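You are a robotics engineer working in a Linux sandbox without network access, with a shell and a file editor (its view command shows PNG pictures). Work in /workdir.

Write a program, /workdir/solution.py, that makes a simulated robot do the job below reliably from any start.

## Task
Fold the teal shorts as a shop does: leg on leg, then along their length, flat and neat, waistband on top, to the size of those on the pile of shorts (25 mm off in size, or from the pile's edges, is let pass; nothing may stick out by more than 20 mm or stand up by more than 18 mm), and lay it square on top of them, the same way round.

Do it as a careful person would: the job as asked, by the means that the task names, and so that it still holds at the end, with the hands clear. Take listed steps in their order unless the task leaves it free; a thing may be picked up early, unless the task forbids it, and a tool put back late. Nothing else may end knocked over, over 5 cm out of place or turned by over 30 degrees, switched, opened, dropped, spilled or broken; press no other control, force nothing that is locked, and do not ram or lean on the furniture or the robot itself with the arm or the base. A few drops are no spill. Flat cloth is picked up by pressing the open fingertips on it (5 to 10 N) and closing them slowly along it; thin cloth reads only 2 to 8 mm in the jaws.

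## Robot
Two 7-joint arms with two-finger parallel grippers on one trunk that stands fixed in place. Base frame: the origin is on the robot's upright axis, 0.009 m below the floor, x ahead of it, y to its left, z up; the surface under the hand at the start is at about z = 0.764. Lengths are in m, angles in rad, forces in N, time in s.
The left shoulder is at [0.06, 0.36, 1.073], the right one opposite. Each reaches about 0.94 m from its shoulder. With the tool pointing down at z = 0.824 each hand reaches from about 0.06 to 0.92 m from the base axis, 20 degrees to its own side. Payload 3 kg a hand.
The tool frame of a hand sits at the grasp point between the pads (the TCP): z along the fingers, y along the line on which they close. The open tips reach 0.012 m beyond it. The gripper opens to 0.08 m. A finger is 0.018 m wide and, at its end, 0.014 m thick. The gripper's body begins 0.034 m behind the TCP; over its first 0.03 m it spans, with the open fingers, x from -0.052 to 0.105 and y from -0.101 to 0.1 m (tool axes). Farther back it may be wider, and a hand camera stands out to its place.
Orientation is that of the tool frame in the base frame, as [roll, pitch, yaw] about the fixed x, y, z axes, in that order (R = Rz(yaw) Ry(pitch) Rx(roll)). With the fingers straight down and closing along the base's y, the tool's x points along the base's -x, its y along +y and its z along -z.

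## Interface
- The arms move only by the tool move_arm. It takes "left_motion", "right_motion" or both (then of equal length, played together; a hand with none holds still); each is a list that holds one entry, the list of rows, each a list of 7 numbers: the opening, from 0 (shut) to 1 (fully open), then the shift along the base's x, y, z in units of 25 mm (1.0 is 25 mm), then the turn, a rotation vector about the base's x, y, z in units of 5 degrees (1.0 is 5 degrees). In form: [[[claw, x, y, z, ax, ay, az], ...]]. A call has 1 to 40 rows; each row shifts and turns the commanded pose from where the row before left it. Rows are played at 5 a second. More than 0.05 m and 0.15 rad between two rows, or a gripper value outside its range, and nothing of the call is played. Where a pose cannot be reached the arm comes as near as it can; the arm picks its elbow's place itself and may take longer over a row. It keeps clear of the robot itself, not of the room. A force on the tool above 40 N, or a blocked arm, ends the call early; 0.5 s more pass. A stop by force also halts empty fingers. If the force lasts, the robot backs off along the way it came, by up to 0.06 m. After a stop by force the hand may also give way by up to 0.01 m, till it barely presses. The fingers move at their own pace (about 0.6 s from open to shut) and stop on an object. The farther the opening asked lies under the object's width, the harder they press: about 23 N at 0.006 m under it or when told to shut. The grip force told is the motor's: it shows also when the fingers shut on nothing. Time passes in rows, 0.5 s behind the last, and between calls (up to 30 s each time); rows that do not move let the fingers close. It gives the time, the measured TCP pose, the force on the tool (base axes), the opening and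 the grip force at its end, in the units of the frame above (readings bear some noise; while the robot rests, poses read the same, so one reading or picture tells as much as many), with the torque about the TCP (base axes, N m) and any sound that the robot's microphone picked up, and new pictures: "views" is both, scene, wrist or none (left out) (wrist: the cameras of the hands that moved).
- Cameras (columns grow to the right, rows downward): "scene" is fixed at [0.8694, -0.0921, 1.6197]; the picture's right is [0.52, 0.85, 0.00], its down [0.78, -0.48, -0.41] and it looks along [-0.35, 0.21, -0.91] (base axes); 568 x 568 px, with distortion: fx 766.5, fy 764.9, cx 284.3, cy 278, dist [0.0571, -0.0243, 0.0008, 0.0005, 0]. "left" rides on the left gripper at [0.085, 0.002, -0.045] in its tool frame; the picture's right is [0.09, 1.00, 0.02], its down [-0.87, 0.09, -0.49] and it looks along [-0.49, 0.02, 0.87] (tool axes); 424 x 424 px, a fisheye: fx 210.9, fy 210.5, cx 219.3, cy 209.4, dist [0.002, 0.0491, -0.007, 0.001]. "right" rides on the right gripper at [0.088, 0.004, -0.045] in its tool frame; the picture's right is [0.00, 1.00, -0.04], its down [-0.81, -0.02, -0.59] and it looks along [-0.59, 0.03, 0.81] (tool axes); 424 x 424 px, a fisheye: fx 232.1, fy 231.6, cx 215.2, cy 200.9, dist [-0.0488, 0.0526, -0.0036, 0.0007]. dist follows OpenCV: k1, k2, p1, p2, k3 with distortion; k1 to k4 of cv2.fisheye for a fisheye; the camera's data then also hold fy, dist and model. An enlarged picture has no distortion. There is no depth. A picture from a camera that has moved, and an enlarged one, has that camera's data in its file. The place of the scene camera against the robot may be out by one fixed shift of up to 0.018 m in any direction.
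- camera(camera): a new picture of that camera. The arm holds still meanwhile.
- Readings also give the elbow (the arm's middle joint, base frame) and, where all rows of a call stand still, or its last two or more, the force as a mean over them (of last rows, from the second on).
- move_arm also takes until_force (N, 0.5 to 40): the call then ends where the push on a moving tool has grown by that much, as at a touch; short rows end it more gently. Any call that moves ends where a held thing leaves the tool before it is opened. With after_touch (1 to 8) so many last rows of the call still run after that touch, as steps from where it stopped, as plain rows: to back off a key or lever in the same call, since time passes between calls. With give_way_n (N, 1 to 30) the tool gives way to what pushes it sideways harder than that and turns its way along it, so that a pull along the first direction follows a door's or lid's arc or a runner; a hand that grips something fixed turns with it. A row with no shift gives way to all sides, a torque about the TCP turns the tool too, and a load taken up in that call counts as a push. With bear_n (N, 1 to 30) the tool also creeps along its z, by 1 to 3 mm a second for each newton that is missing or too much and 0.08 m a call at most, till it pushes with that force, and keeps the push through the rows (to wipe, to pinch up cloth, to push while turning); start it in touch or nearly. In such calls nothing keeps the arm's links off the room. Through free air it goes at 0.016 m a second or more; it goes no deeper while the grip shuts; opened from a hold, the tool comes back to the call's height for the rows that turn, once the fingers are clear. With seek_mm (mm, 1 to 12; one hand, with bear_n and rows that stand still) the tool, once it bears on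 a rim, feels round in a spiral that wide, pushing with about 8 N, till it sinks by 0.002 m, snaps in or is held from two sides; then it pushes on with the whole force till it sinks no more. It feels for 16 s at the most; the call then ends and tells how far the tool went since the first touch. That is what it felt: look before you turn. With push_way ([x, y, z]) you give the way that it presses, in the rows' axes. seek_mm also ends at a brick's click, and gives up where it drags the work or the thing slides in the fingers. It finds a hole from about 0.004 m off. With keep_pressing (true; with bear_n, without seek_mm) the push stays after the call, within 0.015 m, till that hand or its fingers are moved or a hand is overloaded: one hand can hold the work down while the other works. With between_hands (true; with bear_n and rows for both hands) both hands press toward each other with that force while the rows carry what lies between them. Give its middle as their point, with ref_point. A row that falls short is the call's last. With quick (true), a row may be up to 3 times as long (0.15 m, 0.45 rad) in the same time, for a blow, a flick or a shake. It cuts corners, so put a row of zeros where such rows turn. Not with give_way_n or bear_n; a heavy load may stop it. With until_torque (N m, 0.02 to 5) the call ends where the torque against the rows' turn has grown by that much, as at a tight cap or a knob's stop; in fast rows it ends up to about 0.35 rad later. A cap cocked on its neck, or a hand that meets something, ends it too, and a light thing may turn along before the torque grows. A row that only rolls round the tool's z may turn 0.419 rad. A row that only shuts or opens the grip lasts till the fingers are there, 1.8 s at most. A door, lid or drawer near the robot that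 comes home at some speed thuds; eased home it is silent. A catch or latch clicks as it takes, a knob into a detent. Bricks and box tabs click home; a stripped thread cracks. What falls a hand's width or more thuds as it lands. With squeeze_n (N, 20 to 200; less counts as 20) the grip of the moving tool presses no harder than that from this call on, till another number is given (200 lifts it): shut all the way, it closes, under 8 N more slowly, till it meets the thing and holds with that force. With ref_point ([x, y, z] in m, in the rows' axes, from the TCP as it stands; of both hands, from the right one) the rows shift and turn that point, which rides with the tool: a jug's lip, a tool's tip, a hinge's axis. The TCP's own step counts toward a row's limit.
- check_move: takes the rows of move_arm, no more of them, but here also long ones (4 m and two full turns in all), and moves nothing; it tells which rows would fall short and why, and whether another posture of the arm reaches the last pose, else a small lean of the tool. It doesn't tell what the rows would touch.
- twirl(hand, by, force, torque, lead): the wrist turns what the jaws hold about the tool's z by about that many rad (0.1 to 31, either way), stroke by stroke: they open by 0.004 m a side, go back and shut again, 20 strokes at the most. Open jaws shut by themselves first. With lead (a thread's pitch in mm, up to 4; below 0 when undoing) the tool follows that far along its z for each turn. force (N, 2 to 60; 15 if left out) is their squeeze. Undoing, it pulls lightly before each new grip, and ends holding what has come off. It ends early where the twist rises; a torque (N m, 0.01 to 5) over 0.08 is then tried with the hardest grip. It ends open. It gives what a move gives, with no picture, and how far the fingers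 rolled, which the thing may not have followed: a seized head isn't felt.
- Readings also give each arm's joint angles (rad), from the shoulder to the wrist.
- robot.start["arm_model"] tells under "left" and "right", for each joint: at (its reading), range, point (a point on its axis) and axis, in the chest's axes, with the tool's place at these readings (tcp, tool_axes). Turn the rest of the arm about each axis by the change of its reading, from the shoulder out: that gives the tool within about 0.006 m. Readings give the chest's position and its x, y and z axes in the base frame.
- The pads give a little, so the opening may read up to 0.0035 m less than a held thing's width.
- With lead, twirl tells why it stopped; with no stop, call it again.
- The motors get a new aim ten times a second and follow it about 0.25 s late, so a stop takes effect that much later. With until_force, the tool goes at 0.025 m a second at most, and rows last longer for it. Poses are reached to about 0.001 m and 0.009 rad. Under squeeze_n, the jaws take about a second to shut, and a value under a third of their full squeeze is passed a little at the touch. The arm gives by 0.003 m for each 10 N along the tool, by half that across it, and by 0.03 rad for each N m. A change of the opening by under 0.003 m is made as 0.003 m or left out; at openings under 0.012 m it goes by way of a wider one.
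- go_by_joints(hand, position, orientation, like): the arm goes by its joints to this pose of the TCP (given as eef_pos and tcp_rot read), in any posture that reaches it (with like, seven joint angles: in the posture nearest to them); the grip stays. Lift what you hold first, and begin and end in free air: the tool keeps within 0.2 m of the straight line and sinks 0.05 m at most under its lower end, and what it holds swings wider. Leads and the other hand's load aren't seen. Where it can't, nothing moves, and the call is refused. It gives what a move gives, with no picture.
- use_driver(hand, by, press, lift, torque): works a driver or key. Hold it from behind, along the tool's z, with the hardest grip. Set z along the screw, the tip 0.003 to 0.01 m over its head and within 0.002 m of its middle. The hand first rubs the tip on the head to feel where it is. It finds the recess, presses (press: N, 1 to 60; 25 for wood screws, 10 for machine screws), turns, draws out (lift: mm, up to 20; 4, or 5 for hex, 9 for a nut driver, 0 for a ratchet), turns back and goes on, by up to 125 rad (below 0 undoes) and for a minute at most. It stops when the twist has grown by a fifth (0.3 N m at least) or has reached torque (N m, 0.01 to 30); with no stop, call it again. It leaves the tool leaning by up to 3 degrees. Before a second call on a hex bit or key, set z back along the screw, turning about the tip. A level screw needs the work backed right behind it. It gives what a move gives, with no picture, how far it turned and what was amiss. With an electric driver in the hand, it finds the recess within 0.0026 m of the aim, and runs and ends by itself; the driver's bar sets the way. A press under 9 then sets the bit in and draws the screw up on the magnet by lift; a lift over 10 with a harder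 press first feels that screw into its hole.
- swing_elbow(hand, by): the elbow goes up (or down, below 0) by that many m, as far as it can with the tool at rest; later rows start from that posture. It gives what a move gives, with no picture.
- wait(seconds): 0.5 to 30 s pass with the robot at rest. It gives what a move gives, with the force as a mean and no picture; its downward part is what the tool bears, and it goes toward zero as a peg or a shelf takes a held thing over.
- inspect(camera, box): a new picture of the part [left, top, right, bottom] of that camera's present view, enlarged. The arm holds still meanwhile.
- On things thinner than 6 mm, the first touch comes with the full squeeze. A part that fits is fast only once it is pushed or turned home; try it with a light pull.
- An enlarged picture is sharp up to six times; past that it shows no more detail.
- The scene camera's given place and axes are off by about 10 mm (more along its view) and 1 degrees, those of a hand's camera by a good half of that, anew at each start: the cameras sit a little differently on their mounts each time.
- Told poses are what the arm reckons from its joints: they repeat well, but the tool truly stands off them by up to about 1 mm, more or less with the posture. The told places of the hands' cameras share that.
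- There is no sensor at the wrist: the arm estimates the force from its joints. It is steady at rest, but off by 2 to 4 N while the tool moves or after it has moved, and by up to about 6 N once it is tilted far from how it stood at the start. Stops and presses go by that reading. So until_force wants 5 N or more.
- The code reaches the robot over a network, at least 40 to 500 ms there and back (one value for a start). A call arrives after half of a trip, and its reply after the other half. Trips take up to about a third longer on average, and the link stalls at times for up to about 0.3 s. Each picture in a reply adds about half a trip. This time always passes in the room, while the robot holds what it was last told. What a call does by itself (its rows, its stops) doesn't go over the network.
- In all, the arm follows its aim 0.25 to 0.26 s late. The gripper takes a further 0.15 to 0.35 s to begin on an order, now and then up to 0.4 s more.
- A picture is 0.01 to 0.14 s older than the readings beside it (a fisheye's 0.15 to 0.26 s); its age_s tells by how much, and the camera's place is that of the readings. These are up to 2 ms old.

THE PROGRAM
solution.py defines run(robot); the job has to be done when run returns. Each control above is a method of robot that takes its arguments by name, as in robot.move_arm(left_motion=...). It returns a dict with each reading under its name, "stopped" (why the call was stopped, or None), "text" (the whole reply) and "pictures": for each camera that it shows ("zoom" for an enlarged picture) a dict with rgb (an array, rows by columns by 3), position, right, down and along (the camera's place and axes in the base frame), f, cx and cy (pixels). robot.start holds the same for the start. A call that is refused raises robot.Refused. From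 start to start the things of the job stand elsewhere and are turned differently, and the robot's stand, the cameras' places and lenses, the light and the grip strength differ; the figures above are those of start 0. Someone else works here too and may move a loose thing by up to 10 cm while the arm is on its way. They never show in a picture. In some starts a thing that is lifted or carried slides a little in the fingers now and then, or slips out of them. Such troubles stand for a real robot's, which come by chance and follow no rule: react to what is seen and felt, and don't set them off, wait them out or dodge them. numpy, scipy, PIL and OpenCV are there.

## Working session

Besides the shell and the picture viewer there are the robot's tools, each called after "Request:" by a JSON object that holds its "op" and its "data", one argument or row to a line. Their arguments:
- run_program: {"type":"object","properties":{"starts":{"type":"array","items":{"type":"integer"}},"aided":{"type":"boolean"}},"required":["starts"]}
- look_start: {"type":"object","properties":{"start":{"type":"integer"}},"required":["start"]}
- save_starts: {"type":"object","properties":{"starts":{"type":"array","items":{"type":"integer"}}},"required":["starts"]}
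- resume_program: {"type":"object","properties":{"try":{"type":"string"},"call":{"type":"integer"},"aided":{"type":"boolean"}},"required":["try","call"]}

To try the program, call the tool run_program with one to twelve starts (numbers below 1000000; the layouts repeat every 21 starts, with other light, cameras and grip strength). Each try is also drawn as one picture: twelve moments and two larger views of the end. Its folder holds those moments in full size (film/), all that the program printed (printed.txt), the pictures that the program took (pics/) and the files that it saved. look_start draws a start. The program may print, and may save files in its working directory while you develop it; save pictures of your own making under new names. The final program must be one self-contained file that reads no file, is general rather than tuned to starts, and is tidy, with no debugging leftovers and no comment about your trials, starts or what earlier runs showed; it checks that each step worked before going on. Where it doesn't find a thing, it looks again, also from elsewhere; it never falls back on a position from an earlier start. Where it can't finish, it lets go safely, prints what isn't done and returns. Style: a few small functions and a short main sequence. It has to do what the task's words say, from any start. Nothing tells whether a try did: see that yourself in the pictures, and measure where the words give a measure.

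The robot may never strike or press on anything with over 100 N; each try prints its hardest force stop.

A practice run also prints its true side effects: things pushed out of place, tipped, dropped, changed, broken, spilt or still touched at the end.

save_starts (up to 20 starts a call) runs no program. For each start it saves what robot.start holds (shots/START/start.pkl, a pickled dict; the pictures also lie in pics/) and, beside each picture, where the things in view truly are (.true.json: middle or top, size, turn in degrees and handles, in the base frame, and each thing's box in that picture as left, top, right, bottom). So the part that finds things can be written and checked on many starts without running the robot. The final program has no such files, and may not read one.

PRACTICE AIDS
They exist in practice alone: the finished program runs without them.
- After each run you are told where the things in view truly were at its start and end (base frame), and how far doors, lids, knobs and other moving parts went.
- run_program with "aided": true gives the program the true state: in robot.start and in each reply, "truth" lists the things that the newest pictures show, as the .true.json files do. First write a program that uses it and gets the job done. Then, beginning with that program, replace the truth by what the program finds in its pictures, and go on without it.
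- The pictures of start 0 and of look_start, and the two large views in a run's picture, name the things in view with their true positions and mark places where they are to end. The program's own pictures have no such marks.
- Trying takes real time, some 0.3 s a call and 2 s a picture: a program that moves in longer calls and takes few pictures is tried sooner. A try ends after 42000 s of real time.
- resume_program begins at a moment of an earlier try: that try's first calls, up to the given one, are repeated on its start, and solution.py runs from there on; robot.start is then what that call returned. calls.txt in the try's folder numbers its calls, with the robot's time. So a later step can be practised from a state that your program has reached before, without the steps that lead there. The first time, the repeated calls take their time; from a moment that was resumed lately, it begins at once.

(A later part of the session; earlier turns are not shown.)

Request:
{"op": "run_program", "data": {
  "starts": [0,2,3,5,6,11,12,14,15,18,26,31],
  "aided": true
}}

```text
start 0: the program ran to its end; ended at 26 s after 10 calls; force stops 0; side effects: none; picture: runs/032_start0/film.png
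truly, at the start (base frame, m): teal shorts middle [0.714, 0.171, 0.796], its own corners (two of the hem, then the upper outer ends) [[0.661, 0.204, 0.765], [0.694, 0.098, 0.765], [0.673, 0.078, 0.789], [0.618, 0.202, 0.768]], the middle of its top edge [0.716, 0.085, 0.809], 19% lying open; folded beige shorts middle [0.74, -0.243, 0.787]; folded blue shorts middle [0.736, -0.25, 0.771]
truly, at the end (base frame, m): teal shorts middle [0.714, 0.171, 0.796], its own corners (two of the hem, then the upper outer ends) [[0.661, 0.204, 0.765], [0.694, 0.098, 0.765], [0.673, 0.078, 0.789], [0.618, 0.202, 0.768]], the middle of its top edge [0.716, 0.085, 0.809], 19% lying open
[2|1.2]  l:[0.619, 0.2, 1.12] Fz0.4 E[0.16, 0.33, 1.38] w0.0478 r:[0.62, -0.22, 1.12] Fz2.2 E[0.16, -0.34, 1.38] w0.0799  
   truth {'centre': [0.714, 0.171, 0.796], 'top_z': 0.859, 'own_corners': [[0.661, 0.204, 0.765], [0.694, 0.098, 0.765], [0.673, 0.078, 0.789], [0.618, 0.202, 0.768]], 'lies_open': 0.19, 'neck': [0.716, 0.085, 0.809]}
PILE {'name': 'folded beige shorts', 'centre': [0.74, -0.243, 0.787], 'corners': [[0.62, -0.385, 0.787], [0.813, -0.396, 0.794], [0.867, -0.093, 0.793], [0.602, -0.114, 0.793]], 'top_z': 0.795}
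[6|4.8]  l:[0.619, 0.2, 1.12] Fz0.1 E[0.16, 0.33, 1.38] w0.0478 r:[0.739, -0.243, 1.087] Fz1.3 E[0.27, -0.34, 1.32] w0.0799  
[9|8.2]  l:[0.62, 0.2, 1.12] Fz0.8 E[0.16, 0.33, 1.38] w0.0478 r:[0.712, -0.243, 1.086] Fz2.4 E[0.22, -0.36, 1.36] w0.0799  
[12|11.4]  l:[0.62, 0.2, 1.12] Fz0.3 E[0.16, 0.33, 1.38] w0.0478 r:[0.5, -0.5, 1.1] Fz2.2 E[0.06, -0.35, 1.4] w0.0799  
[15|14.2]  l:[0.69, -0.064, 1.087] Fz-0.7 E[0.3, 0.22, 1.24] w0.0478 r:[0.5, -0.5, 1.1] Fz1.6 E[0.06, -0.35, 1.4] w0.0799  
[19|19.1]  l:[0.6, 0.549, 0.81] Fz2.2 E[0.28, 0.42, 1.31] w0.0478 r:[0.5, -0.5, 1.1] Fz2.0 E[0.06, -0.35, 1.4] w0.0799  
[21|21.9]  l:[0.6, 0.55, 0.776] Fz1.1 E[0.29, 0.43, 1.29] w0.0478 r:[0.5, -0.5, 1.1] Fz1.6 E[0.06, -0.35, 1.4] w0.0799 stopped in row 11 (left hand): the force on the tool changed by as much as was asked; the commanded pose now l 
[0.6, 0.5499, 0.7756] [-0.7, -0.3, 1.1]
[23|24.3]  l:[0.6, 0.55, 0.775] Fz7.3 E[0.29, 0.43, 1.29] w0.0478 r:[0.5, -0.5, 1.1] Fz1.7 E[0.06, -0.35, 1.4] w0.0799  
TOUCH [0.6002, 0.55, 0.7753] [-2.9, -0.7, 7.3] [-2.33, -0.68, 5.84] 0.795
[24|25.8]  l:[0.601, 0.547, 0.775] Fz6.8 E[0.29, 0.43, 1.29] w0.0 r:[0.5, -0.5, 1.1] Fz1.6 E[0.06, -0.35, 1.4] w0.0799

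start 2: the program ran to its end; ended at 27 s after 10 calls; force stops 0; side effects: none; picture: runs/032_start2/film.png
truly, at the start (base frame, m): teal shorts middle [0.72, 0.203, 0.794], its own corners (two of the hem, then the upper outer ends) [[0.67, 0.241, 0.763], [0.694, 0.132, 0.763], [0.671, 0.114, 0.788], [0.627, 0.242, 0.767]], the middle of its top edge [0.714, 0.117, 0.808], 19% lying open; folded beige shorts middle [0.72, -0.212, 0.785]; folded blue shorts middle [0.715, -0.218, 0.77]
truly, at the end (base frame, m): teal shorts middle [0.72, 0.203, 0.794], its own corners (two of the hem, then the upper outer ends) [[0.67, 0.241, 0.763], [0.694, 0.132, 0.763], [0.671, 0.114, 0.788], [0.627, 0.242, 0.767]], the middle of its top edge [0.714, 0.117, 0.808], 19% lying open
[2|1.2]  l:[0.62, 0.2, 1.12] Fz0.8 E[0.16, 0.33, 1.38] w0.048 r:[0.62, -0.22, 1.12] Fz0.3 E[0.16, -0.34, 1.38] w0.08  
   truth {'centre': [0.72, 0.203, 0.794], 'top_z': 0.857, 'own_corners': [[0.67, 0.241, 0.763], [0.694, 0.132, 0.763], [0.671, 0.114, 0.788], [0.627, 0.242, 0.767]], 'lies_open': 0.19, 'neck': [0.714, 0.117, 0.808]}
PILE {'name': 'folded beige shorts', 'centre': [0.72, -0.212, 0.785], 'corners': [[0.575, -0.089, 0.791], [0.607, -0.359, 0.785], [0.801, -0.361, 0.793], [0.838, -0.055, 0.792]], 'top_z': 0.794}
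[6|5.1]  l:[0.62, 0.2, 1.12] Fz-0.1 E[0.16, 0.33, 1.38] w0.048 r:[0.721, -0.213, 1.085] Fz-0.2 E[0.26, -0.33, 1.33] w0.08  
[10|8.5]  l:[0.62, 0.2, 1.12] Fz0.7 E[0.16, 0.33, 1.38] w0.048 r:[0.69, -0.212, 1.085] Fz0.3 E[0.2, -0.34, 1.37] w0.08  
[12|11.8]  l:[0.62, 0.2, 1.12] Fz0.9 E[0.16, 0.33, 1.38] w0.048 r:[0.5, -0.499, 1.099] Fz-0.8 E[0.05, -0.35, 1.4] w0.08  
[15|14.5]  l:[0.669, -0.032, 1.085] Fz1.5 E[0.28, 0.25, 1.29] w0.048 r:[0.5, -0.5, 1.1] Fz-0.3 E[0.05, -0.35, 1.4] w0.08  
[18|19.4]  l:[0.602, 0.55, 0.811] Fz0.9 E[0.28, 0.42, 1.31] w0.048 r:[0.5, -0.5, 1.1] Fz0.0 E[0.05, -0.35, 1.4] w0.08  
[21|22.3]  l:[0.6, 0.55, 0.775] Fz2.0 E[0.29, 0.43, 1.29] w0.048 r:[0.5, -0.5, 1.099] Fz-0.5 E[0.05, -0.35, 1.4] w0.08 stopped in row 11 (left hand): the force on the tool changed by as much as was asked; the commanded pose now l 
[0.6002, 0.5501, 0.775] [-1.5, 1.7, 2.0]
[23|24.7]  l:[0.6, 0.55, 0.775] Fz6.8 E[0.29, 0.43, 1.29] w0.048 r:[0.5, -0.5, 1.1] Fz-0.4 E[0.05, -0.35, 1.4] w0.08  
TOUCH [0.6004, 0.55, 0.7748] [-3.1, 0.9, 6.8] [-2.85, 0.98, 5.86] 0.794
[25|26.4]  l:[0.601, 0.55, 0.775] Fz5.0 E[0.29, 0.43, 1.29] w0.0 r:[0.5, -0.5, 1.099] Fz-0.5 E[0.05, -0.35, 1.4] w0.08

start 3: the program ran to its end; ended at 26 s after 10 calls; force stops 0; side effects: none; picture: runs/032_start3/film.png
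truly, at the start (base frame, m): teal shorts middle [0.692, 0.186, 0.792], its own corners (two of the hem, then the upper outer ends) [[0.642, 0.224, 0.761], [0.665, 0.115, 0.761], [0.643, 0.097, 0.785], [0.599, 0.226, 0.764]], the middle of its top edge [0.686, 0.1, 0.805], 19% lying open; folded beige shorts middle [0.673, -0.227, 0.783]; folded blue shorts middle [0.669, -0.233, 0.768]
truly, at the end (base frame, m): teal shorts middle [0.692, 0.186, 0.792], its own corners (two of the hem, then the upper outer ends) [[0.642, 0.224, 0.761], [0.665, 0.115, 0.761], [0.643, 0.097, 0.785], [0.599, 0.226, 0.764]], the middle of its top edge [0.686, 0.1, 0.805], 19% lying open
[3|1.9]  l:[0.619, 0.2, 1.12] Fz3.1 E[0.16, 0.33, 1.38] w0.0482 r:[0.62, -0.22, 1.119] Fz-1.0 E[0.16, -0.34, 1.38] w0.08  
   truth {'centre': [0.692, 0.186, 0.792], 'top_z': 0.855, 'own_corners': [[0.642, 0.224, 0.761], [0.665, 0.115, 0.761], [0.643, 0.097, 0.785], [0.599, 0.226, 0.764]], 'lies_open': 0.19, 'neck': [0.686, 0.1, 0.805]}
PILE {'name': 'folded beige shorts', 'centre': [0.673, -0.227, 0.783], 'corners': [[0.53, -0.102, 0.789], [0.558, -0.373, 0.783], [0.752, -0.377, 0.791], [0.794, -0.072, 0.789]], 'top_z': 0.791}
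[7|5.2]  l:[0.619, 0.2, 1.12] Fz0.3 E[0.16, 0.33, 1.38] w0.0482 r:[0.673, -0.227, 1.084] Fz-1.5 E[0.21, -0.34, 1.36] w0.08  
[10|8.2]  l:[0.619, 0.2, 1.12] Fz-0.1 E[0.16, 0.33, 1.38] w0.0482 r:[0.642, -0.228, 1.082] Fz-0.2 E[0.16, -0.34, 1.38] w0.08  
[12|11.3]  l:[0.619, 0.2, 1.12] Fz2.1 E[0.16, 0.33, 1.38] w0.0482 r:[0.5, -0.5, 1.1] Fz-1.4 E[0.05, -0.36, 1.4] w0.08  
[16|14.7]  l:[0.624, -0.047, 1.083] Fz2.3 E[0.25, 0.26, 1.32] w0.0482 r:[0.5, -0.5, 1.1] Fz-2.6 E[0.05, -0.36, 1.4] w0.08  
[19|19.4]  l:[0.6, 0.55, 0.811] Fz0.5 E[0.28, 0.42, 1.31] w0.0482 r:[0.5, -0.5, 1.1] Fz-1.5 E[0.05, -0.36, 1.4] w0.08  
[22|22.3]  l:[0.6, 0.55, 0.772] Fz2.1 E[0.3, 0.42, 1.29] w0.0482 r:[0.5, -0.5, 1.1] Fz-3.0 E[0.05, -0.36, 1.4] w0.08 stopped in row 11 (left hand): the force on the tool changed by as much as was asked; the commanded pose now l 
[0.5997, 0.5505, 0.7721] [2.9, 1.6, 2.1]
[24|24.6]  l:[0.6, 0.55, 0.772] Fz6.9 E[0.3, 0.42, 1.29] w0.0482 r:[0.5, -0.5, 1.1] Fz-3.0 E[0.05, -0.36, 1.4] w0.08  
TOUCH [0.5998, 0.5502, 0.772] [1.9, 1.5, 6.9] [1.81, 1.73, 5.94] 0.791
[25|25.8]  l:[0.6, 0.551, 0.772] Fz8.0 E[0.3, 0.42, 1.29] w0.0 r:[0.5, -0.5, 1.1] Fz-2.7 E[0.05, -0.36, 1.4] w0.08

start 5: the program ran to its end; ended at 31 s after 10 calls; force stops 0; side effects: none; picture: runs/032_start5/film.png
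truly, at the start (base frame, m): teal shorts middle [0.698, 0.176, 0.777], its own corners (two of the hem, then the upper outer ends) [[0.652, 0.218, 0.747], [0.665, 0.108, 0.747], [0.641, 0.092, 0.771], [0.61, 0.224, 0.75]], the middle of its top edge [0.684, 0.091, 0.791], 19% lying open; folded beige shorts middle [0.662, -0.231, 0.769]; folded blue shorts middle [0.656, -0.236, 0.753]
truly, at the end (base frame, m): teal shorts middle [0.698, 0.176, 0.777], its own corners (two of the hem, then the upper outer ends) [[0.652, 0.218, 0.747], [0.665, 0.108, 0.747], [0.641, 0.092, 0.771], [0.61, 0.224, 0.75]], the middle of its top edge [0.684, 0.091, 0.791], 19% lying open
[3|2.3]  l:[0.62, 0.201, 1.12] Fz1.0 E[0.16, 0.33, 1.38] w0.048 r:[0.62, -0.219, 1.121] Fz0.4 E[0.16, -0.34, 1.38] w0.0801  
   truth {'centre': [0.698, 0.176, 0.777], 'top_z': 0.84, 'own_corners': [[0.652, 0.218, 0.747], [0.665, 0.108, 0.747], [0.641, 0.092, 0.771], [0.61, 0.224, 0.75]], 'lies_open': 0.19, 'neck': [0.684, 0.091, 0.791]}
PILE {'name': 'folded beige shorts', 'centre': [0.662, -0.231, 0.769], 'corners': [[0.541, -0.085, 0.774], [0.525, -0.356, 0.769], [0.715, -0.391, 0.776], [0.806, -0.097, 0.775]], 'top_z': 0.777}
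[7|7.2]  l:[0.62, 0.201, 1.12] Fz1.6 E[0.16, 0.33, 1.38] w0.048 r:[0.662, -0.232, 1.068] Fz2.9 E[0.2, -0.34, 1.37] w0.0801  
[11|10.6]  l:[0.62, 0.201, 1.12] Fz1.3 E[0.16, 0.33, 1.38] w0.048 r:[0.632, -0.231, 1.07] Fz2.3 E[0.15, -0.34, 1.39] w0.0801  
[13|14.1]  l:[0.62, 0.201, 1.12] Fz0.2 E[0.16, 0.33, 1.38] w0.048 r:[0.5, -0.5, 1.099] Fz0.6 E[0.05, -0.36, 1.4] w0.0801  
[17|17.8]  l:[0.612, -0.052, 1.07] Fz0.6 E[0.25, 0.26, 1.32] w0.048 r:[0.5, -0.5, 1.1] Fz0.8 E[0.05, -0.36, 1.4] w0.0801  
[21|22.9]  l:[0.6, 0.55, 0.809] Fz1.2 E[0.28, 0.42, 1.31] w0.048 r:[0.5, -0.5, 1.1] Fz2.1 E[0.05, -0.36, 1.4] w0.0801  
[25|26.9]  l:[0.599, 0.549, 0.758] Fz1.8 E[0.3, 0.43, 1.28] w0.048 r:[0.5, -0.5, 1.1] Fz1.4 E[0.05, -0.36, 1.4] w0.0801 stopped in row 15 (left hand): the force on the tool changed by as much as was asked; the commanded pose now l 
[0.5994, 0.549, 0.7578] [-1.5, 0.4, 1.8]
[27|29.4]  l:[0.6, 0.55, 0.758] Fz5.6 E[0.3, 0.43, 1.28] w0.048 r:[0.5, -0.5, 1.1] Fz1.3 E[0.05, -0.36, 1.4] w0.0801  
TOUCH [0.5996, 0.5495, 0.7577] [-3.0, 0.2, 5.6] [-2.86, 0.21, 5.52] 0.777
[29|31.2]  l:[0.6, 0.55, 0.758] Fz6.6 E[0.3, 0.43, 1.28] w0.0 r:[0.5, -0.5, 1.1] Fz1.2 E[0.05, -0.36, 1.4] w0.0801

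start 6: the program ran to its end; ended at 26 s after 10 calls; force stops 0; side effects: none; picture: runs/032_start6/film.png
truly, at the start (base frame, m): teal shorts middle [0.708, 0.166, 0.785], its own corners (two of the hem, then the upper outer ends) [[0.658, 0.202, 0.754], [0.684, 0.094, 0.754], [0.662, 0.076, 0.778], [0.615, 0.203, 0.757]], the middle of its top edge [0.705, 0.08, 0.798], 19% lying open; folded beige shorts middle [0.695, -0.255, 0.776]; folded blue shorts middle [0.691, -0.261, 0.76]
truly, at the end (base frame, m): teal shorts middle [0.708, 0.166, 0.785], its own corners (two of the hem, then the upper outer ends) [[0.658, 0.202, 0.754], [0.684, 0.094, 0.754], [0.662, 0.076, 0.778], [0.615, 0.203, 0.757]], the middle of its top edge [0.705, 0.08, 0.798], 19% lying open
[2|1.4]  l:[0.62, 0.2, 1.12] Fz0.3 E[0.16, 0.33, 1.38] w0.0478 r:[0.62, -0.22, 1.12] Fz-1.6 E[0.16, -0.34, 1.38] w0.08  
   truth {'centre': [0.708, 0.166, 0.785], 'top_z': 0.848, 'own_corners': [[0.658, 0.202, 0.754], [0.684, 0.094, 0.754], [0.662, 0.076, 0.778], [0.615, 0.203, 0.757]], 'lies_open': 0.19, 'neck': [0.705, 0.08, 0.798]}
PILE {'name': 'folded beige shorts', 'centre': [0.695, -0.255, 0.776], 'corners': [[0.551, -0.133, 0.782], [0.583, -0.403, 0.776], [0.776, -0.403, 0.783], [0.813, -0.097, 0.782]], 'top_z': 0.784}
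[5|4.7]  l:[0.62, 0.2, 1.12] Fz1.1 E[0.16, 0.33, 1.38] w0.0478 r:[0.695, -0.255, 1.075] Fz-0.4 E[0.23, -0.34, 1.35] w0.08  
[8|7.7]  l:[0.62, 0.2, 1.12] Fz1.7 E[0.16, 0.33, 1.38] w0.0478 r:[0.665, -0.255, 1.076] Fz-0.9 E[0.18, -0.35, 1.38] w0.08  
[11|10.8]  l:[0.62, 0.2, 1.12] Fz1.2 E[0.16, 0.33, 1.38] w0.0478 r:[0.5, -0.5, 1.101] Fz0.6 E[0.05, -0.35, 1.4] w0.08  
[14|13.5]  l:[0.645, -0.075, 1.076] Fz0.7 E[0.28, 0.23, 1.28] w0.0478 r:[0.501, -0.5, 1.101] Fz-1.1 E[0.05, -0.35, 1.4] w0.08  
[17|18.3]  l:[0.6, 0.551, 0.81] Fz1.2 E[0.28, 0.42, 1.31] w0.0478 r:[0.5, -0.5, 1.101] Fz-0.1 E[0.05, -0.35, 1.4] w0.08  
[20|21.7]  l:[0.6, 0.551, 0.765] Fz0.2 E[0.3, 0.43, 1.29] w0.0478 r:[0.5, -0.5, 1.101] Fz-1.0 E[0.05, -0.35, 1.4] w0.08 stopped in row 14 (left hand): the force on the tool changed by as much as was asked; the commanded pose now l 
[0.6003, 0.5507, 0.765] [-0.6, 1.8, 0.2]
[22|23.9]  l:[0.6, 0.551, 0.765] Fz6.9 E[0.3, 0.42, 1.28] w0.0476 r:[0.5, -0.5, 1.101] Fz-1.1 E[0.05, -0.35, 1.4] w0.08  
TOUCH [0.6004, 0.5508, 0.7649] [-3.2, 0.6, 6.9] [-2.7, 0.9, 5.75] 0.784
[23|25.6]  l:[0.6, 0.551, 0.765] Fz7.2 E[0.3, 0.43, 1.28] w0.0 r:[0.5, -0.5, 1.101] Fz-0.5 E[0.05, -0.35, 1.4] w0.08

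start 11: the program ran to its end; ended at 26 s after 10 calls; force stops 1, the hardest at 40 N; side effects: none; picture: runs/032_start11/film.png
truly, at the start (base frame, m): teal shorts middle [0.717, 0.238, 0.796], its own corners (two of the hem, then the upper outer ends) [[0.668, 0.276, 0.765], [0.691, 0.167, 0.765], [0.669, 0.149, 0.79], [0.625, 0.278, 0.769]], the middle of its top edge [0.712, 0.152, 0.809], 19% lying open; folded beige shorts middle [0.716, -0.176, 0.787]; folded blue shorts middle [0.712, -0.182, 0.772]
truly, at the end (base frame, m): teal shorts middle [0.717, 0.238, 0.796], its own corners (two of the hem, then the upper outer ends) [[0.668, 0.276, 0.765], [0.691, 0.167, 0.765], [0.669, 0.149, 0.79], [0.625, 0.278, 0.769]], the middle of its top edge [0.712, 0.152, 0.809], 19% lying open
[2|1.3]  l:[0.62, 0.2, 1.12] Fz-0.2 E[0.16, 0.33, 1.38] w0.048 r:[0.62, -0.22, 1.12] Fz1.5 E[0.16, -0.34, 1.38] w0.08  
   truth {'centre': [0.717, 0.238, 0.796], 'top_z': 0.859, 'own_corners': [[0.668, 0.276, 0.765], [0.691, 0.167, 0.765], [0.669, 0.149, 0.79], [0.625, 0.278, 0.769]], 'lies_open': 0.19, 'neck': [0.712, 0.152, 0.809]}
PILE {'name': 'folded beige shorts', 'centre': [0.716, -0.176, 0.787], 'corners': [[0.569, -0.057, 0.793], [0.607, -0.326, 0.787], [0.801, -0.323, 0.795], [0.831, -0.016, 0.793]], 'top_z': 0.796}
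[6|5.2]  l:[0.62, 0.2, 1.12] Fz0.1 E[0.16, 0.33, 1.38] w0.048 r:[0.716, -0.175, 1.086] Fz0.2 E[0.26, -0.32, 1.33] w0.08  
[9|8.5]  l:[0.62, 0.2, 1.12] Fz-0.6 E[0.16, 0.33, 1.38] w0.048 r:[0.686, -0.177, 1.087] Fz-0.2 E[0.21, -0.34, 1.36] w0.08  
[12|11.8]  l:[0.62, 0.2, 1.12] Fz0.0 E[0.16, 0.33, 1.38] w0.048 r:[0.499, -0.5, 1.1] Fz1.3 E[0.05, -0.35, 1.4] w0.08  
[15|14.9]  l:[0.666, 0.004, 1.087] Fz0.3 E[0.27, 0.27, 1.31] w0.048 r:[0.5, -0.499, 1.099] Fz1.3 E[0.05, -0.35, 1.4] w0.08  
[19|19.6]  l:[0.6, 0.55, 0.81] Fz1.5 E[0.27, 0.42, 1.31] w0.048 r:[0.5, -0.5, 1.099] Fz0.3 E[0.05, -0.35, 1.4] w0.08  
[21|22.6]  l:[0.6, 0.55, 0.776] Fz0.7 E[0.29, 0.43, 1.29] w0.048 r:[0.5, -0.5, 1.099] Fz0.1 E[0.05, -0.35, 1.4] w0.08 stopped in row 11 (left hand): the force on the tool changed by as much as was asked; the commanded pose now l 
[0.6003, 0.5498, 0.7764] [-0.7, 1.9, 0.7]
[23|25.1]  l:[0.6, 0.55, 0.776] Fz5.7 E[0.29, 0.43, 1.29] w0.048 r:[0.5, -0.5, 1.099] Fz0.0 E[0.05, -0.35, 1.4] w0.08  
TOUCH [0.6003, 0.55, 0.7762] [-3.0, 2.4, 5.7] [-2.73, 2.29, 5.67] 0.796
[24|26.2]  l:[0.6, 0.549, 0.776] Fz0.0 E[0.29, 0.43, 1.29] w0.014 r:[0.5, -0.5, 1.099] Fz0.0 E[0.05, -0.35, 1.4] w0.08 stopped in row 1 (left hand): the force on the tool passed its limit at 40 N (the readings are from after the  ['stops so far: 1, the hardest at 40 N']

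start 12: the program ran to its end; ended at 24 s after 10 calls; force stops 1, the hardest at 40 N; side effects: none; picture: runs/032_start12/film.png
truly, at the start (base frame, m): teal shorts middle [0.661, 0.285, 0.785], its own corners (two of the hem, then the upper outer ends) [[0.61, 0.321, 0.754], [0.637, 0.213, 0.754], [0.615, 0.194, 0.778], [0.567, 0.321, 0.757]], the middle of its top edge [0.658, 0.199, 0.798], 19% lying open; folded beige shorts middle [0.646, -0.132, 0.776]; folded blue shorts middle [0.642, -0.139, 0.76]
truly, at the end (base frame, m): teal shorts middle [0.661, 0.285, 0.785], its own corners (two of the hem, then the upper outer ends) [[0.61, 0.321, 0.754], [0.637, 0.213, 0.754], [0.615, 0.194, 0.778], [0.567, 0.321, 0.757]], the middle of its top edge [0.658, 0.199, 0.798], 19% lying open
[2|1.8]  l:[0.62, 0.2, 1.121] Fz0.6 E[0.16, 0.33, 1.38] w0.0479 r:[0.62, -0.22, 1.121] Fz-0.1 E[0.16, -0.34, 1.38] w0.0799  
   truth {'centre': [0.661, 0.285, 0.785], 'top_z': 0.848, 'own_corners': [[0.61, 0.321, 0.754], [0.637, 0.213, 0.754], [0.615, 0.194, 0.778], [0.567, 0.321, 0.757]], 'lies_open': 0.19, 'neck': [0.658, 0.199, 0.798]}
PILE {'name': 'folded beige shorts', 'centre': [0.646, -0.132, 0.776], 'corners': [[0.5, -0.012, 0.782], [0.536, -0.281, 0.776], [0.729, -0.28, 0.783], [0.762, 0.027, 0.782]], 'top_z': 0.784}
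[6|5.0]  l:[0.62, 0.2, 1.121] Fz-2.5 E[0.16, 0.33, 1.38] w0.0479 r:[0.646, -0.132, 1.076] Fz1.1 E[0.21, -0.31, 1.36] w0.0799  
[9|8.0]  l:[0.62, 0.2, 1.121] Fz0.1 E[0.16, 0.33, 1.38] w0.0479 r:[0.617, -0.133, 1.076] Fz-1.5 E[0.16, -0.32, 1.38] w0.0799  
[12|11.1]  l:[0.62, 0.2, 1.121] Fz-0.1 E[0.16, 0.33, 1.38] w0.0479 r:[0.5, -0.5, 1.1] Fz-0.3 E[0.05, -0.36, 1.4] w0.0799  
[14|13.6]  l:[0.597, 0.048, 1.075] Fz-0.9 E[0.2, 0.3, 1.36] w0.0479 r:[0.5, -0.499, 1.1] Fz-0.7 E[0.05, -0.36, 1.4] w0.0799  
[17|17.7]  l:[0.599, 0.55, 0.811] Fz0.2 E[0.28, 0.42, 1.31] w0.0479 r:[0.5, -0.5, 1.1] Fz-1.6 E[0.05, -0.36, 1.4] w0.0799  
[20|21.0]  l:[0.599, 0.55, 0.765] Fz-1.0 E[0.3, 0.43, 1.29] w0.0479 r:[0.5, -0.499, 1.1] Fz0.7 E[0.05, -0.36, 1.4] w0.0799 stopped in row 14 (left hand): the force on the tool changed by as much as was asked; the commanded pose now l 
[0.5991, 0.5502, 0.7653] [-0.8, 1.0, -1.0]
[22|23.2]  l:[0.599, 0.55, 0.765] Fz6.0 E[0.3, 0.43, 1.28] w0.0479 r:[0.5, -0.5, 1.1] Fz0.7 E[0.05, -0.36, 1.4] w0.0799  
TOUCH [0.5993, 0.5503, 0.7651] [-3.3, 0.6, 6.0] [-3.41, 0.7, 5.81] 0.784
[23|24.2]  l:[0.6, 0.55, 0.765] Fz-1.1 E[0.3, 0.43, 1.28] w0.0092 r:[0.5, -0.5, 1.1] Fz-0.4 E[0.05, -0.36, 1.4] w0.0799 stopped in row 1 (left hand): the force on the tool passed its limit at 40 N (the readings are from after the  ['stops so far: 1, the hardest at 40 N']

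start 14: the program ran to its end; ended at 27 s after 10 calls; force stops 1, the hardest at 40 N; side effects: none; picture: runs/032_start14/film.png
truly, at the start (base frame, m): teal shorts middle [0.682, 0.3, 0.784], its own corners (two of the hem, then the upper outer ends) [[0.631, 0.335, 0.753], [0.659, 0.227, 0.753], [0.638, 0.209, 0.778], [0.588, 0.335, 0.757]], the middle of its top edge [0.68, 0.214, 0.798], 19% lying open; folded beige shorts middle [0.706, -0.125, 0.775]; folded blue shorts middle [0.701, -0.131, 0.76]
truly, at the end (base frame, m): teal shorts middle [0.682, 0.3, 0.784], its own corners (two of the hem, then the upper outer ends) [[0.631, 0.335, 0.753], [0.659, 0.227, 0.753], [0.638, 0.209, 0.778], [0.588, 0.335, 0.757]], the middle of its top edge [0.68, 0.214, 0.798], 19% lying open
[2|1.5]  l:[0.62, 0.2, 1.12] Fz-1.3 E[0.16, 0.34, 1.38] w0.0479 r:[0.62, -0.22, 1.12] Fz1.8 E[0.16, -0.34, 1.38] w0.0801  
   truth {'centre': [0.682, 0.3, 0.784], 'top_z': 0.847, 'own_corners': [[0.631, 0.335, 0.753], [0.659, 0.227, 0.753], [0.638, 0.209, 0.778], [0.588, 0.335, 0.757]], 'lies_open': 0.19, 'neck': [0.68, 0.214, 0.798]}
PILE {'name': 'folded beige shorts', 'centre': [0.706, -0.125, 0.775], 'corners': [[0.581, -0.262, 0.775], [0.773, -0.28, 0.783], [0.838, 0.022, 0.782], [0.573, 0.01, 0.781]], 'top_z': 0.784}
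[6|5.5]  l:[0.62, 0.2, 1.12] Fz-0.6 E[0.16, 0.34, 1.38] w0.0479 r:[0.707, -0.125, 1.076] Fz1.6 E[0.26, -0.3, 1.32] w0.0801  
[10|9.1]  l:[0.62, 0.2, 1.12] Fz0.2 E[0.16, 0.34, 1.38] w0.0479 r:[0.675, -0.125, 1.074] Fz-0.8 E[0.22, -0.33, 1.36] w0.0801  
[12|12.5]  l:[0.62, 0.2, 1.12] Fz-0.4 E[0.16, 0.34, 1.38] w0.0479 r:[0.5, -0.5, 1.1] Fz1.2 E[0.05, -0.35, 1.4] w0.0801  
[15|15.4]  l:[0.656, 0.055, 1.076] Fz1.2 E[0.25, 0.3, 1.33] w0.0479 r:[0.5, -0.499, 1.101] Fz0.3 E[0.05, -0.35, 1.4] w0.0801  
[18|19.8]  l:[0.6, 0.55, 0.809] Fz-0.2 E[0.27, 0.43, 1.31] w0.0479 r:[0.5, -0.5, 1.101] Fz-0.1 E[0.05, -0.35, 1.4] w0.0801  
[21|23.3]  l:[0.6, 0.55, 0.764] Fz0.3 E[0.3, 0.44, 1.28] w0.0479 r:[0.5, -0.499, 1.101] Fz0.1 E[0.05, -0.35, 1.4] w0.0801 stopped in row 14 (left hand): the force on the tool changed by as much as was asked; the commanded pose now l 
[0.6003, 0.5504, 0.7642] [1.9, 0.7, 0.3]
[24|25.7]  l:[0.6, 0.551, 0.764] Fz4.7 E[0.3, 0.44, 1.28] w0.0479 r:[0.5, -0.5, 1.101] Fz0.1 E[0.05, -0.35, 1.4] w0.0801  
TOUCH [0.6003, 0.5507, 0.7641] [0.0, 0.0, 4.7] [-0.41, -0.02, 5.6] 0.784
[25|27.2]  l:[0.6, 0.55, 0.764] Fz0.6 E[0.3, 0.43, 1.28] w0.0073 r:[0.5, -0.499, 1.101] Fz0.0 E[0.05, -0.35, 1.4] w0.0801 stopped in row 1 (left hand): the force on the tool passed its limit at 40 N (the readings are from after the  ['stops so far: 1, the hardest at 40 N']

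start 15: the program ran to its end; ended at 31 s after 10 calls; force stops 0; side effects: none; picture: runs/032_start15/film.png
truly, at the start (base frame, m): teal shorts middle [0.735, 0.173, 0.785], its own corners (two of the hem, then the upper outer ends) [[0.682, 0.207, 0.754], [0.714, 0.1, 0.754], [0.693, 0.081, 0.779], [0.639, 0.205, 0.758]], the middle of its top edge [0.736, 0.087, 0.799], 19% lying open; folded beige shorts middle [0.762, -0.229, 0.776]; folded blue shorts middle [0.758, -0.235, 0.761]
truly, at the end (base frame, m): teal shorts middle [0.735, 0.173, 0.785], its own corners (two of the hem, then the upper outer ends) [[0.682, 0.207, 0.754], [0.714, 0.1, 0.754], [0.693, 0.081, 0.779], [0.639, 0.205, 0.758]], the middle of its top edge [0.736, 0.087, 0.799], 19% lying open
[3|2.4]  l:[0.619, 0.201, 1.12] Fz-2.3 E[0.16, 0.33, 1.38] w0.0479 r:[0.62, -0.22, 1.12] Fz-1.1 E[0.16, -0.34, 1.38] w0.0799  
   truth {'centre': [0.735, 0.173, 0.785], 'top_z': 0.848, 'own_corners': [[0.682, 0.207, 0.754], [0.714, 0.1, 0.754], [0.693, 0.081, 0.779], [0.639, 0.205, 0.758]], 'lies_open': 0.19, 'neck': [0.736, 0.087, 0.799]}
PILE {'name': 'folded beige shorts', 'centre': [0.762, -0.229, 0.776], 'corners': [[0.615, -0.109, 0.782], [0.652, -0.379, 0.776], [0.846, -0.376, 0.784], [0.877, -0.069, 0.783]], 'top_z': 0.785}
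[7|6.5]  l:[0.619, 0.201, 1.12] Fz-2.1 E[0.16, 0.33, 1.38] w0.0479 r:[0.761, -0.23, 1.076] Fz0.9 E[0.29, -0.34, 1.3] w0.0799  
[11|10.6]  l:[0.619, 0.201, 1.12] Fz-2.0 E[0.16, 0.33, 1.38] w0.0479 r:[0.733, -0.23, 1.075] Fz-0.7 E[0.24, -0.36, 1.34] w0.0799  
[14|14.7]  l:[0.619, 0.201, 1.12] Fz-3.3 E[0.16, 0.33, 1.38] w0.0479 r:[0.5, -0.5, 1.101] Fz0.2 E[0.06, -0.34, 1.4] w0.0799  
[17|17.9]  l:[0.712, -0.05, 1.076] Fz-2.1 E[0.32, 0.21, 1.21] w0.0479 r:[0.5, -0.499, 1.1] Fz0.3 E[0.06, -0.34, 1.4] w0.0799  
[21|23.1]  l:[0.6, 0.55, 0.81] Fz-1.0 E[0.27, 0.43, 1.31] w0.0479 r:[0.5, -0.499, 1.1] Fz-0.3 E[0.06, -0.34, 1.4] w0.0799  
[24|26.6]  l:[0.6, 0.55, 0.765] Fz0.2 E[0.3, 0.44, 1.29] w0.0479 r:[0.5, -0.499, 1.1] Fz0.0 E[0.06, -0.34, 1.4] w0.0799 stopped in row 13 (left hand): the force on the tool changed by as much as was asked; the commanded pose now l 
[0.6, 0.5501, 0.7654] [1.7, -0.1, 0.2]
[26|28.9]  l:[0.6, 0.55, 0.765] Fz4.9 E[0.3, 0.44, 1.29] w0.0479 r:[0.5, -0.499, 1.1] Fz-0.1 E[0.06, -0.34, 1.4] w0.0799  
TOUCH [0.6001, 0.5504, 0.7653] [-0.1, -0.6, 4.9] [-0.39, -0.58, 5.71] 0.785
[28|30.9]  l:[0.6, 0.551, 0.765] Fz4.6 E[0.3, 0.44, 1.28] w0.0 r:[0.5, -0.499, 1.1] Fz-0.1 E[0.06, -0.34, 1.4] w0.0799

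start 18: the program ran to its end; ended at 27 s after 10 calls; force stops 0; side effects: none; picture: runs/032_start18/film.png
truly, at the start (base frame, m): teal shorts middle [0.738, 0.183, 0.781], its own corners (two of the hem, then the upper outer ends) [[0.692, 0.226, 0.75], [0.705, 0.115, 0.75], [0.681, 0.1, 0.774], [0.65, 0.232, 0.753]], the middle of its top edge [0.724, 0.098, 0.794], 19% lying open; folded beige shorts middle [0.682, -0.231, 0.772]; folded blue shorts middle [0.677, -0.237, 0.756]
truly, at the end (base frame, m): teal shorts middle [0.738, 0.183, 0.781], its own corners (two of the hem, then the upper outer ends) [[0.692, 0.226, 0.75], [0.705, 0.115, 0.75], [0.681, 0.1, 0.774], [0.65, 0.232, 0.753]], the middle of its top edge [0.724, 0.098, 0.794], 19% lying open
[2|1.3]  l:[0.62, 0.199, 1.12] Fz0.2 E[0.16, 0.33, 1.38] w0.0479 r:[0.62, -0.22, 1.119] Fz0.9 E[0.16, -0.34, 1.38] w0.0799  
   truth {'centre': [0.738, 0.183, 0.781], 'top_z': 0.844, 'own_corners': [[0.692, 0.226, 0.75], [0.705, 0.115, 0.75], [0.681, 0.1, 0.774], [0.65, 0.232, 0.753]], 'lies_open': 0.19, 'neck': [0.724, 0.098, 0.794]}
PILE {'name': 'folded beige shorts', 'centre': [0.682, -0.231, 0.772], 'corners': [[0.566, -0.082, 0.778], [0.542, -0.353, 0.772], [0.731, -0.394, 0.779], [0.83, -0.102, 0.778]], 'top_z': 0.78}
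[6|4.9]  l:[0.62, 0.199, 1.12] Fz-0.6 E[0.16, 0.33, 1.38] w0.0479 r:[0.683, -0.231, 1.074] Fz0.8 E[0.22, -0.34, 1.36] w0.0799  
[9|8.1]  l:[0.62, 0.199, 1.12] Fz0.9 E[0.16, 0.33, 1.38] w0.0479 r:[0.651, -0.231, 1.073] Fz3.8 E[0.17, -0.34, 1.38] w0.0799  
[11|11.4]  l:[0.62, 0.199, 1.12] Fz0.1 E[0.16, 0.33, 1.38] w0.0479 r:[0.5, -0.5, 1.1] Fz3.3 E[0.05, -0.35, 1.4] w0.0799  
[14|14.1]  l:[0.632, -0.05, 1.073] Fz1.3 E[0.26, 0.26, 1.31] w0.0479 r:[0.5, -0.499, 1.1] Fz4.0 E[0.05, -0.35, 1.4] w0.0799  
[18|18.9]  l:[0.6, 0.55, 0.808] Fz0.8 E[0.28, 0.42, 1.31] w0.0479 r:[0.5, -0.5, 1.1] Fz1.8 E[0.05, -0.35, 1.4] w0.0799  
[20|22.5]  l:[0.6, 0.55, 0.761] Fz0.6 E[0.3, 0.43, 1.28] w0.0479 r:[0.5, -0.5, 1.1] Fz1.9 E[0.05, -0.35, 1.4] w0.0799 stopped in row 14 (left hand): the force on the tool changed by as much as was asked; the commanded pose now l 
[0.6001, 0.5501, 0.7613] [1.1, -2.7, 0.6]
[23|24.9]  l:[0.6, 0.55, 0.761] Fz5.1 E[0.3, 0.43, 1.28] w0.0479 r:[0.5, -0.5, 1.1] Fz1.9 E[0.05, -0.35, 1.4] w0.0799  
TOUCH [0.6002, 0.5501, 0.7612] [-0.8, -3.6, 5.1] [-0.92, -3.66, 5.6] 0.78
[24|26.6]  l:[0.6, 0.549, 0.761] Fz6.2 E[0.3, 0.43, 1.28] w0.0 r:[0.5, -0.5, 1.1] Fz2.0 E[0.05, -0.35, 1.4] w0.0799

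start 26: the program ran to its end; ended at 26 s after 10 calls; force stops 0; side effects: none; picture: runs/032_start26/film.png
truly, at the start (base frame, m): teal shorts middle [0.698, 0.176, 0.777], its own corners (two of the hem, then the upper outer ends) [[0.652, 0.218, 0.747], [0.665, 0.107, 0.747], [0.641, 0.092, 0.771], [0.61, 0.224, 0.75]], the middle of its top edge [0.684, 0.091, 0.791], 19% lying open; folded beige shorts middle [0.662, -0.231, 0.769]; folded blue shorts middle [0.656, -0.237, 0.753]
truly, at the end (base frame, m): teal shorts middle [0.698, 0.176, 0.777], its own corners (two of the hem, then the upper outer ends) [[0.652, 0.218, 0.747], [0.665, 0.107, 0.747], [0.641, 0.092, 0.771], [0.61, 0.224, 0.75]], the middle of its top edge [0.684, 0.091, 0.791], 19% lying open
[2|1.4]  l:[0.62, 0.2, 1.121] Fz-0.6 E[0.16, 0.33, 1.38] w0.0479 r:[0.62, -0.219, 1.12] Fz0.1 E[0.16, -0.34, 1.38] w0.0801  
   truth {'centre': [0.698, 0.176, 0.777], 'top_z': 0.84, 'own_corners': [[0.652, 0.218, 0.747], [0.665, 0.107, 0.747], [0.641, 0.092, 0.771], [0.61, 0.224, 0.75]], 'lies_open': 0.19, 'neck': [0.684, 0.091, 0.791]}
PILE {'name': 'folded beige shorts', 'centre': [0.662, -0.231, 0.769], 'corners': [[0.541, -0.085, 0.774], [0.525, -0.356, 0.769], [0.715, -0.392, 0.776], [0.806, -0.097, 0.775]], 'top_z': 0.777}
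[6|4.9]  l:[0.619, 0.2, 1.12] Fz-0.7 E[0.16, 0.33, 1.38] w0.0479 r:[0.662, -0.232, 1.068] Fz-1.8 E[0.2, -0.34, 1.36] w0.0801  
[9|8.1]  l:[0.62, 0.2, 1.12] Fz0.4 E[0.16, 0.33, 1.38] w0.0479 r:[0.632, -0.23, 1.069] Fz0.1 E[0.15, -0.34, 1.39] w0.0801  
[11|11.2]  l:[0.62, 0.2, 1.12] Fz1.0 E[0.16, 0.33, 1.38] w0.0479 r:[0.5, -0.501, 1.1] Fz-1.3 E[0.05, -0.36, 1.4] w0.0801  
[14|13.9]  l:[0.612, -0.051, 1.068] Fz0.1 E[0.25, 0.26, 1.32] w0.0479 r:[0.5, -0.5, 1.101] Fz-1.3 E[0.05, -0.36, 1.4] w0.0801  
[18|18.6]  l:[0.601, 0.551, 0.811] Fz1.0 E[0.28, 0.42, 1.31] w0.0479 r:[0.5, -0.501, 1.1] Fz-0.3 E[0.05, -0.36, 1.4] w0.0801  
[21|22.4]  l:[0.601, 0.55, 0.758] Fz1.1 E[0.3, 0.43, 1.28] w0.0479 r:[0.5, -0.5, 1.1] Fz-1.2 E[0.05, -0.36, 1.4] w0.0801 stopped in row 16 (left hand): the force on the tool changed by as much as was asked; the commanded pose now l 
[0.6009, 0.5504, 0.7585] [-0.8, -0.1, 1.1]
[23|24.7]  l:[0.601, 0.55, 0.758] Fz5.8 E[0.3, 0.43, 1.28] w0.0479 r:[0.5, -0.501, 1.1] Fz-1.2 E[0.05, -0.36, 1.4] w0.0801  
TOUCH [0.601, 0.5505, 0.7585] [-2.5, -0.9, 5.8] [-2.45, -0.72, 5.66] 0.777
[24|26.4]  l:[0.601, 0.551, 0.758] Fz5.8 E[0.3, 0.43, 1.28] w0.0 r:[0.5, -0.501, 1.1] Fz-1.2 E[0.05, -0.36, 1.4] w0.0801

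start 31: the program ran to its end; ended at 24 s after 10 calls; force stops 0; side effects: none; picture: runs/032_start31/film.png
truly, at the start (base frame, m): teal shorts middle [0.73, 0.245, 0.782], its own corners (two of the hem, then the upper outer ends) [[0.678, 0.28, 0.751], [0.707, 0.172, 0.751], [0.686, 0.154, 0.776], [0.635, 0.279, 0.755]], the middle of its top edge [0.729, 0.159, 0.795], 19% lying open; folded beige shorts middle [0.738, -0.166, 0.773]; folded blue shorts middle [0.734, -0.173, 0.758]
truly, at the end (base frame, m): teal shorts middle [0.73, 0.245, 0.782], its own corners (two of the hem, then the upper outer ends) [[0.678, 0.28, 0.751], [0.707, 0.172, 0.751], [0.686, 0.154, 0.776], [0.635, 0.279, 0.755]], the middle of its top edge [0.729, 0.159, 0.795], 19% lying open
[2|1.7]  l:[0.62, 0.2, 1.12] Fz0.1 E[0.16, 0.33, 1.38] w0.048 r:[0.62, -0.22, 1.12] Fz-0.8 E[0.16, -0.34, 1.38] w0.0799  
   truth {'centre': [0.73, 0.245, 0.782], 'top_z': 0.845, 'own_corners': [[0.678, 0.28, 0.751], [0.707, 0.172, 0.751], [0.686, 0.154, 0.776], [0.635, 0.279, 0.755]], 'lies_open': 0.19, 'neck': [0.729, 0.159, 0.795]}
PILE {'name': 'folded beige shorts', 'centre': [0.738, -0.166, 0.773], 'corners': [[0.59, -0.049, 0.779], [0.63, -0.317, 0.773], [0.824, -0.312, 0.781], [0.851, -0.005, 0.779]], 'top_z': 0.782}
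[6|4.8]  l:[0.62, 0.2, 1.12] Fz0.6 E[0.16, 0.33, 1.38] w0.048 r:[0.739, -0.166, 1.073] Fz-0.9 E[0.29, -0.32, 1.3] w0.0799  
[9|7.8]  l:[0.62, 0.2, 1.12] Fz0.9 E[0.16, 0.33, 1.38] w0.048 r:[0.708, -0.166, 1.073] Fz1.1 E[0.24, -0.34, 1.35] w0.0799  
[11|10.7]  l:[0.62, 0.2, 1.12] Fz0.8 E[0.16, 0.33, 1.38] w0.048 r:[0.5, -0.499, 1.1] Fz0.2 E[0.06, -0.35, 1.4] w0.0799  
[14|13.4]  l:[0.688, 0.013, 1.073] Fz0.4 E[0.28, 0.27, 1.29] w0.048 r:[0.5, -0.5, 1.1] Fz0.5 E[0.06, -0.35, 1.4] w0.0799  
[17|17.6]  l:[0.6, 0.55, 0.811] Fz1.6 E[0.28, 0.42, 1.31] w0.048 r:[0.499, -0.5, 1.1] Fz-0.1 E[0.06, -0.35, 1.4] w0.0799  
[20|20.9]  l:[0.6, 0.549, 0.763] Fz1.4 E[0.3, 0.43, 1.28] w0.048 r:[0.5, -0.5, 1.1] Fz0.1 E[0.06, -0.35, 1.4] w0.0799 stopped in row 14 (left hand): the force on the tool changed by as much as was asked; the commanded pose now l 
[0.6001, 0.5491, 0.7626] [-0.1, -0.5, 1.4]
[22|23.1]  l:[0.6, 0.55, 0.762] Fz6.3 E[0.3, 0.43, 1.28] w0.0482 r:[0.5, -0.5, 1.1] Fz0.2 E[0.06, -0.35, 1.4] w0.0799  
TOUCH [0.6002, 0.5495, 0.7625] [-1.7, -1.1, 6.3] [-1.42, -1.18, 5.87] 0.782
[23|24.4]  l:[0.6, 0.552, 0.762] Fz6.3 E[0.3, 0.43, 1.28] w0.0 r:[0.5, -0.5, 1.1] Fz0.1 E[0.06, -0.35, 1.4] w0.0799
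```

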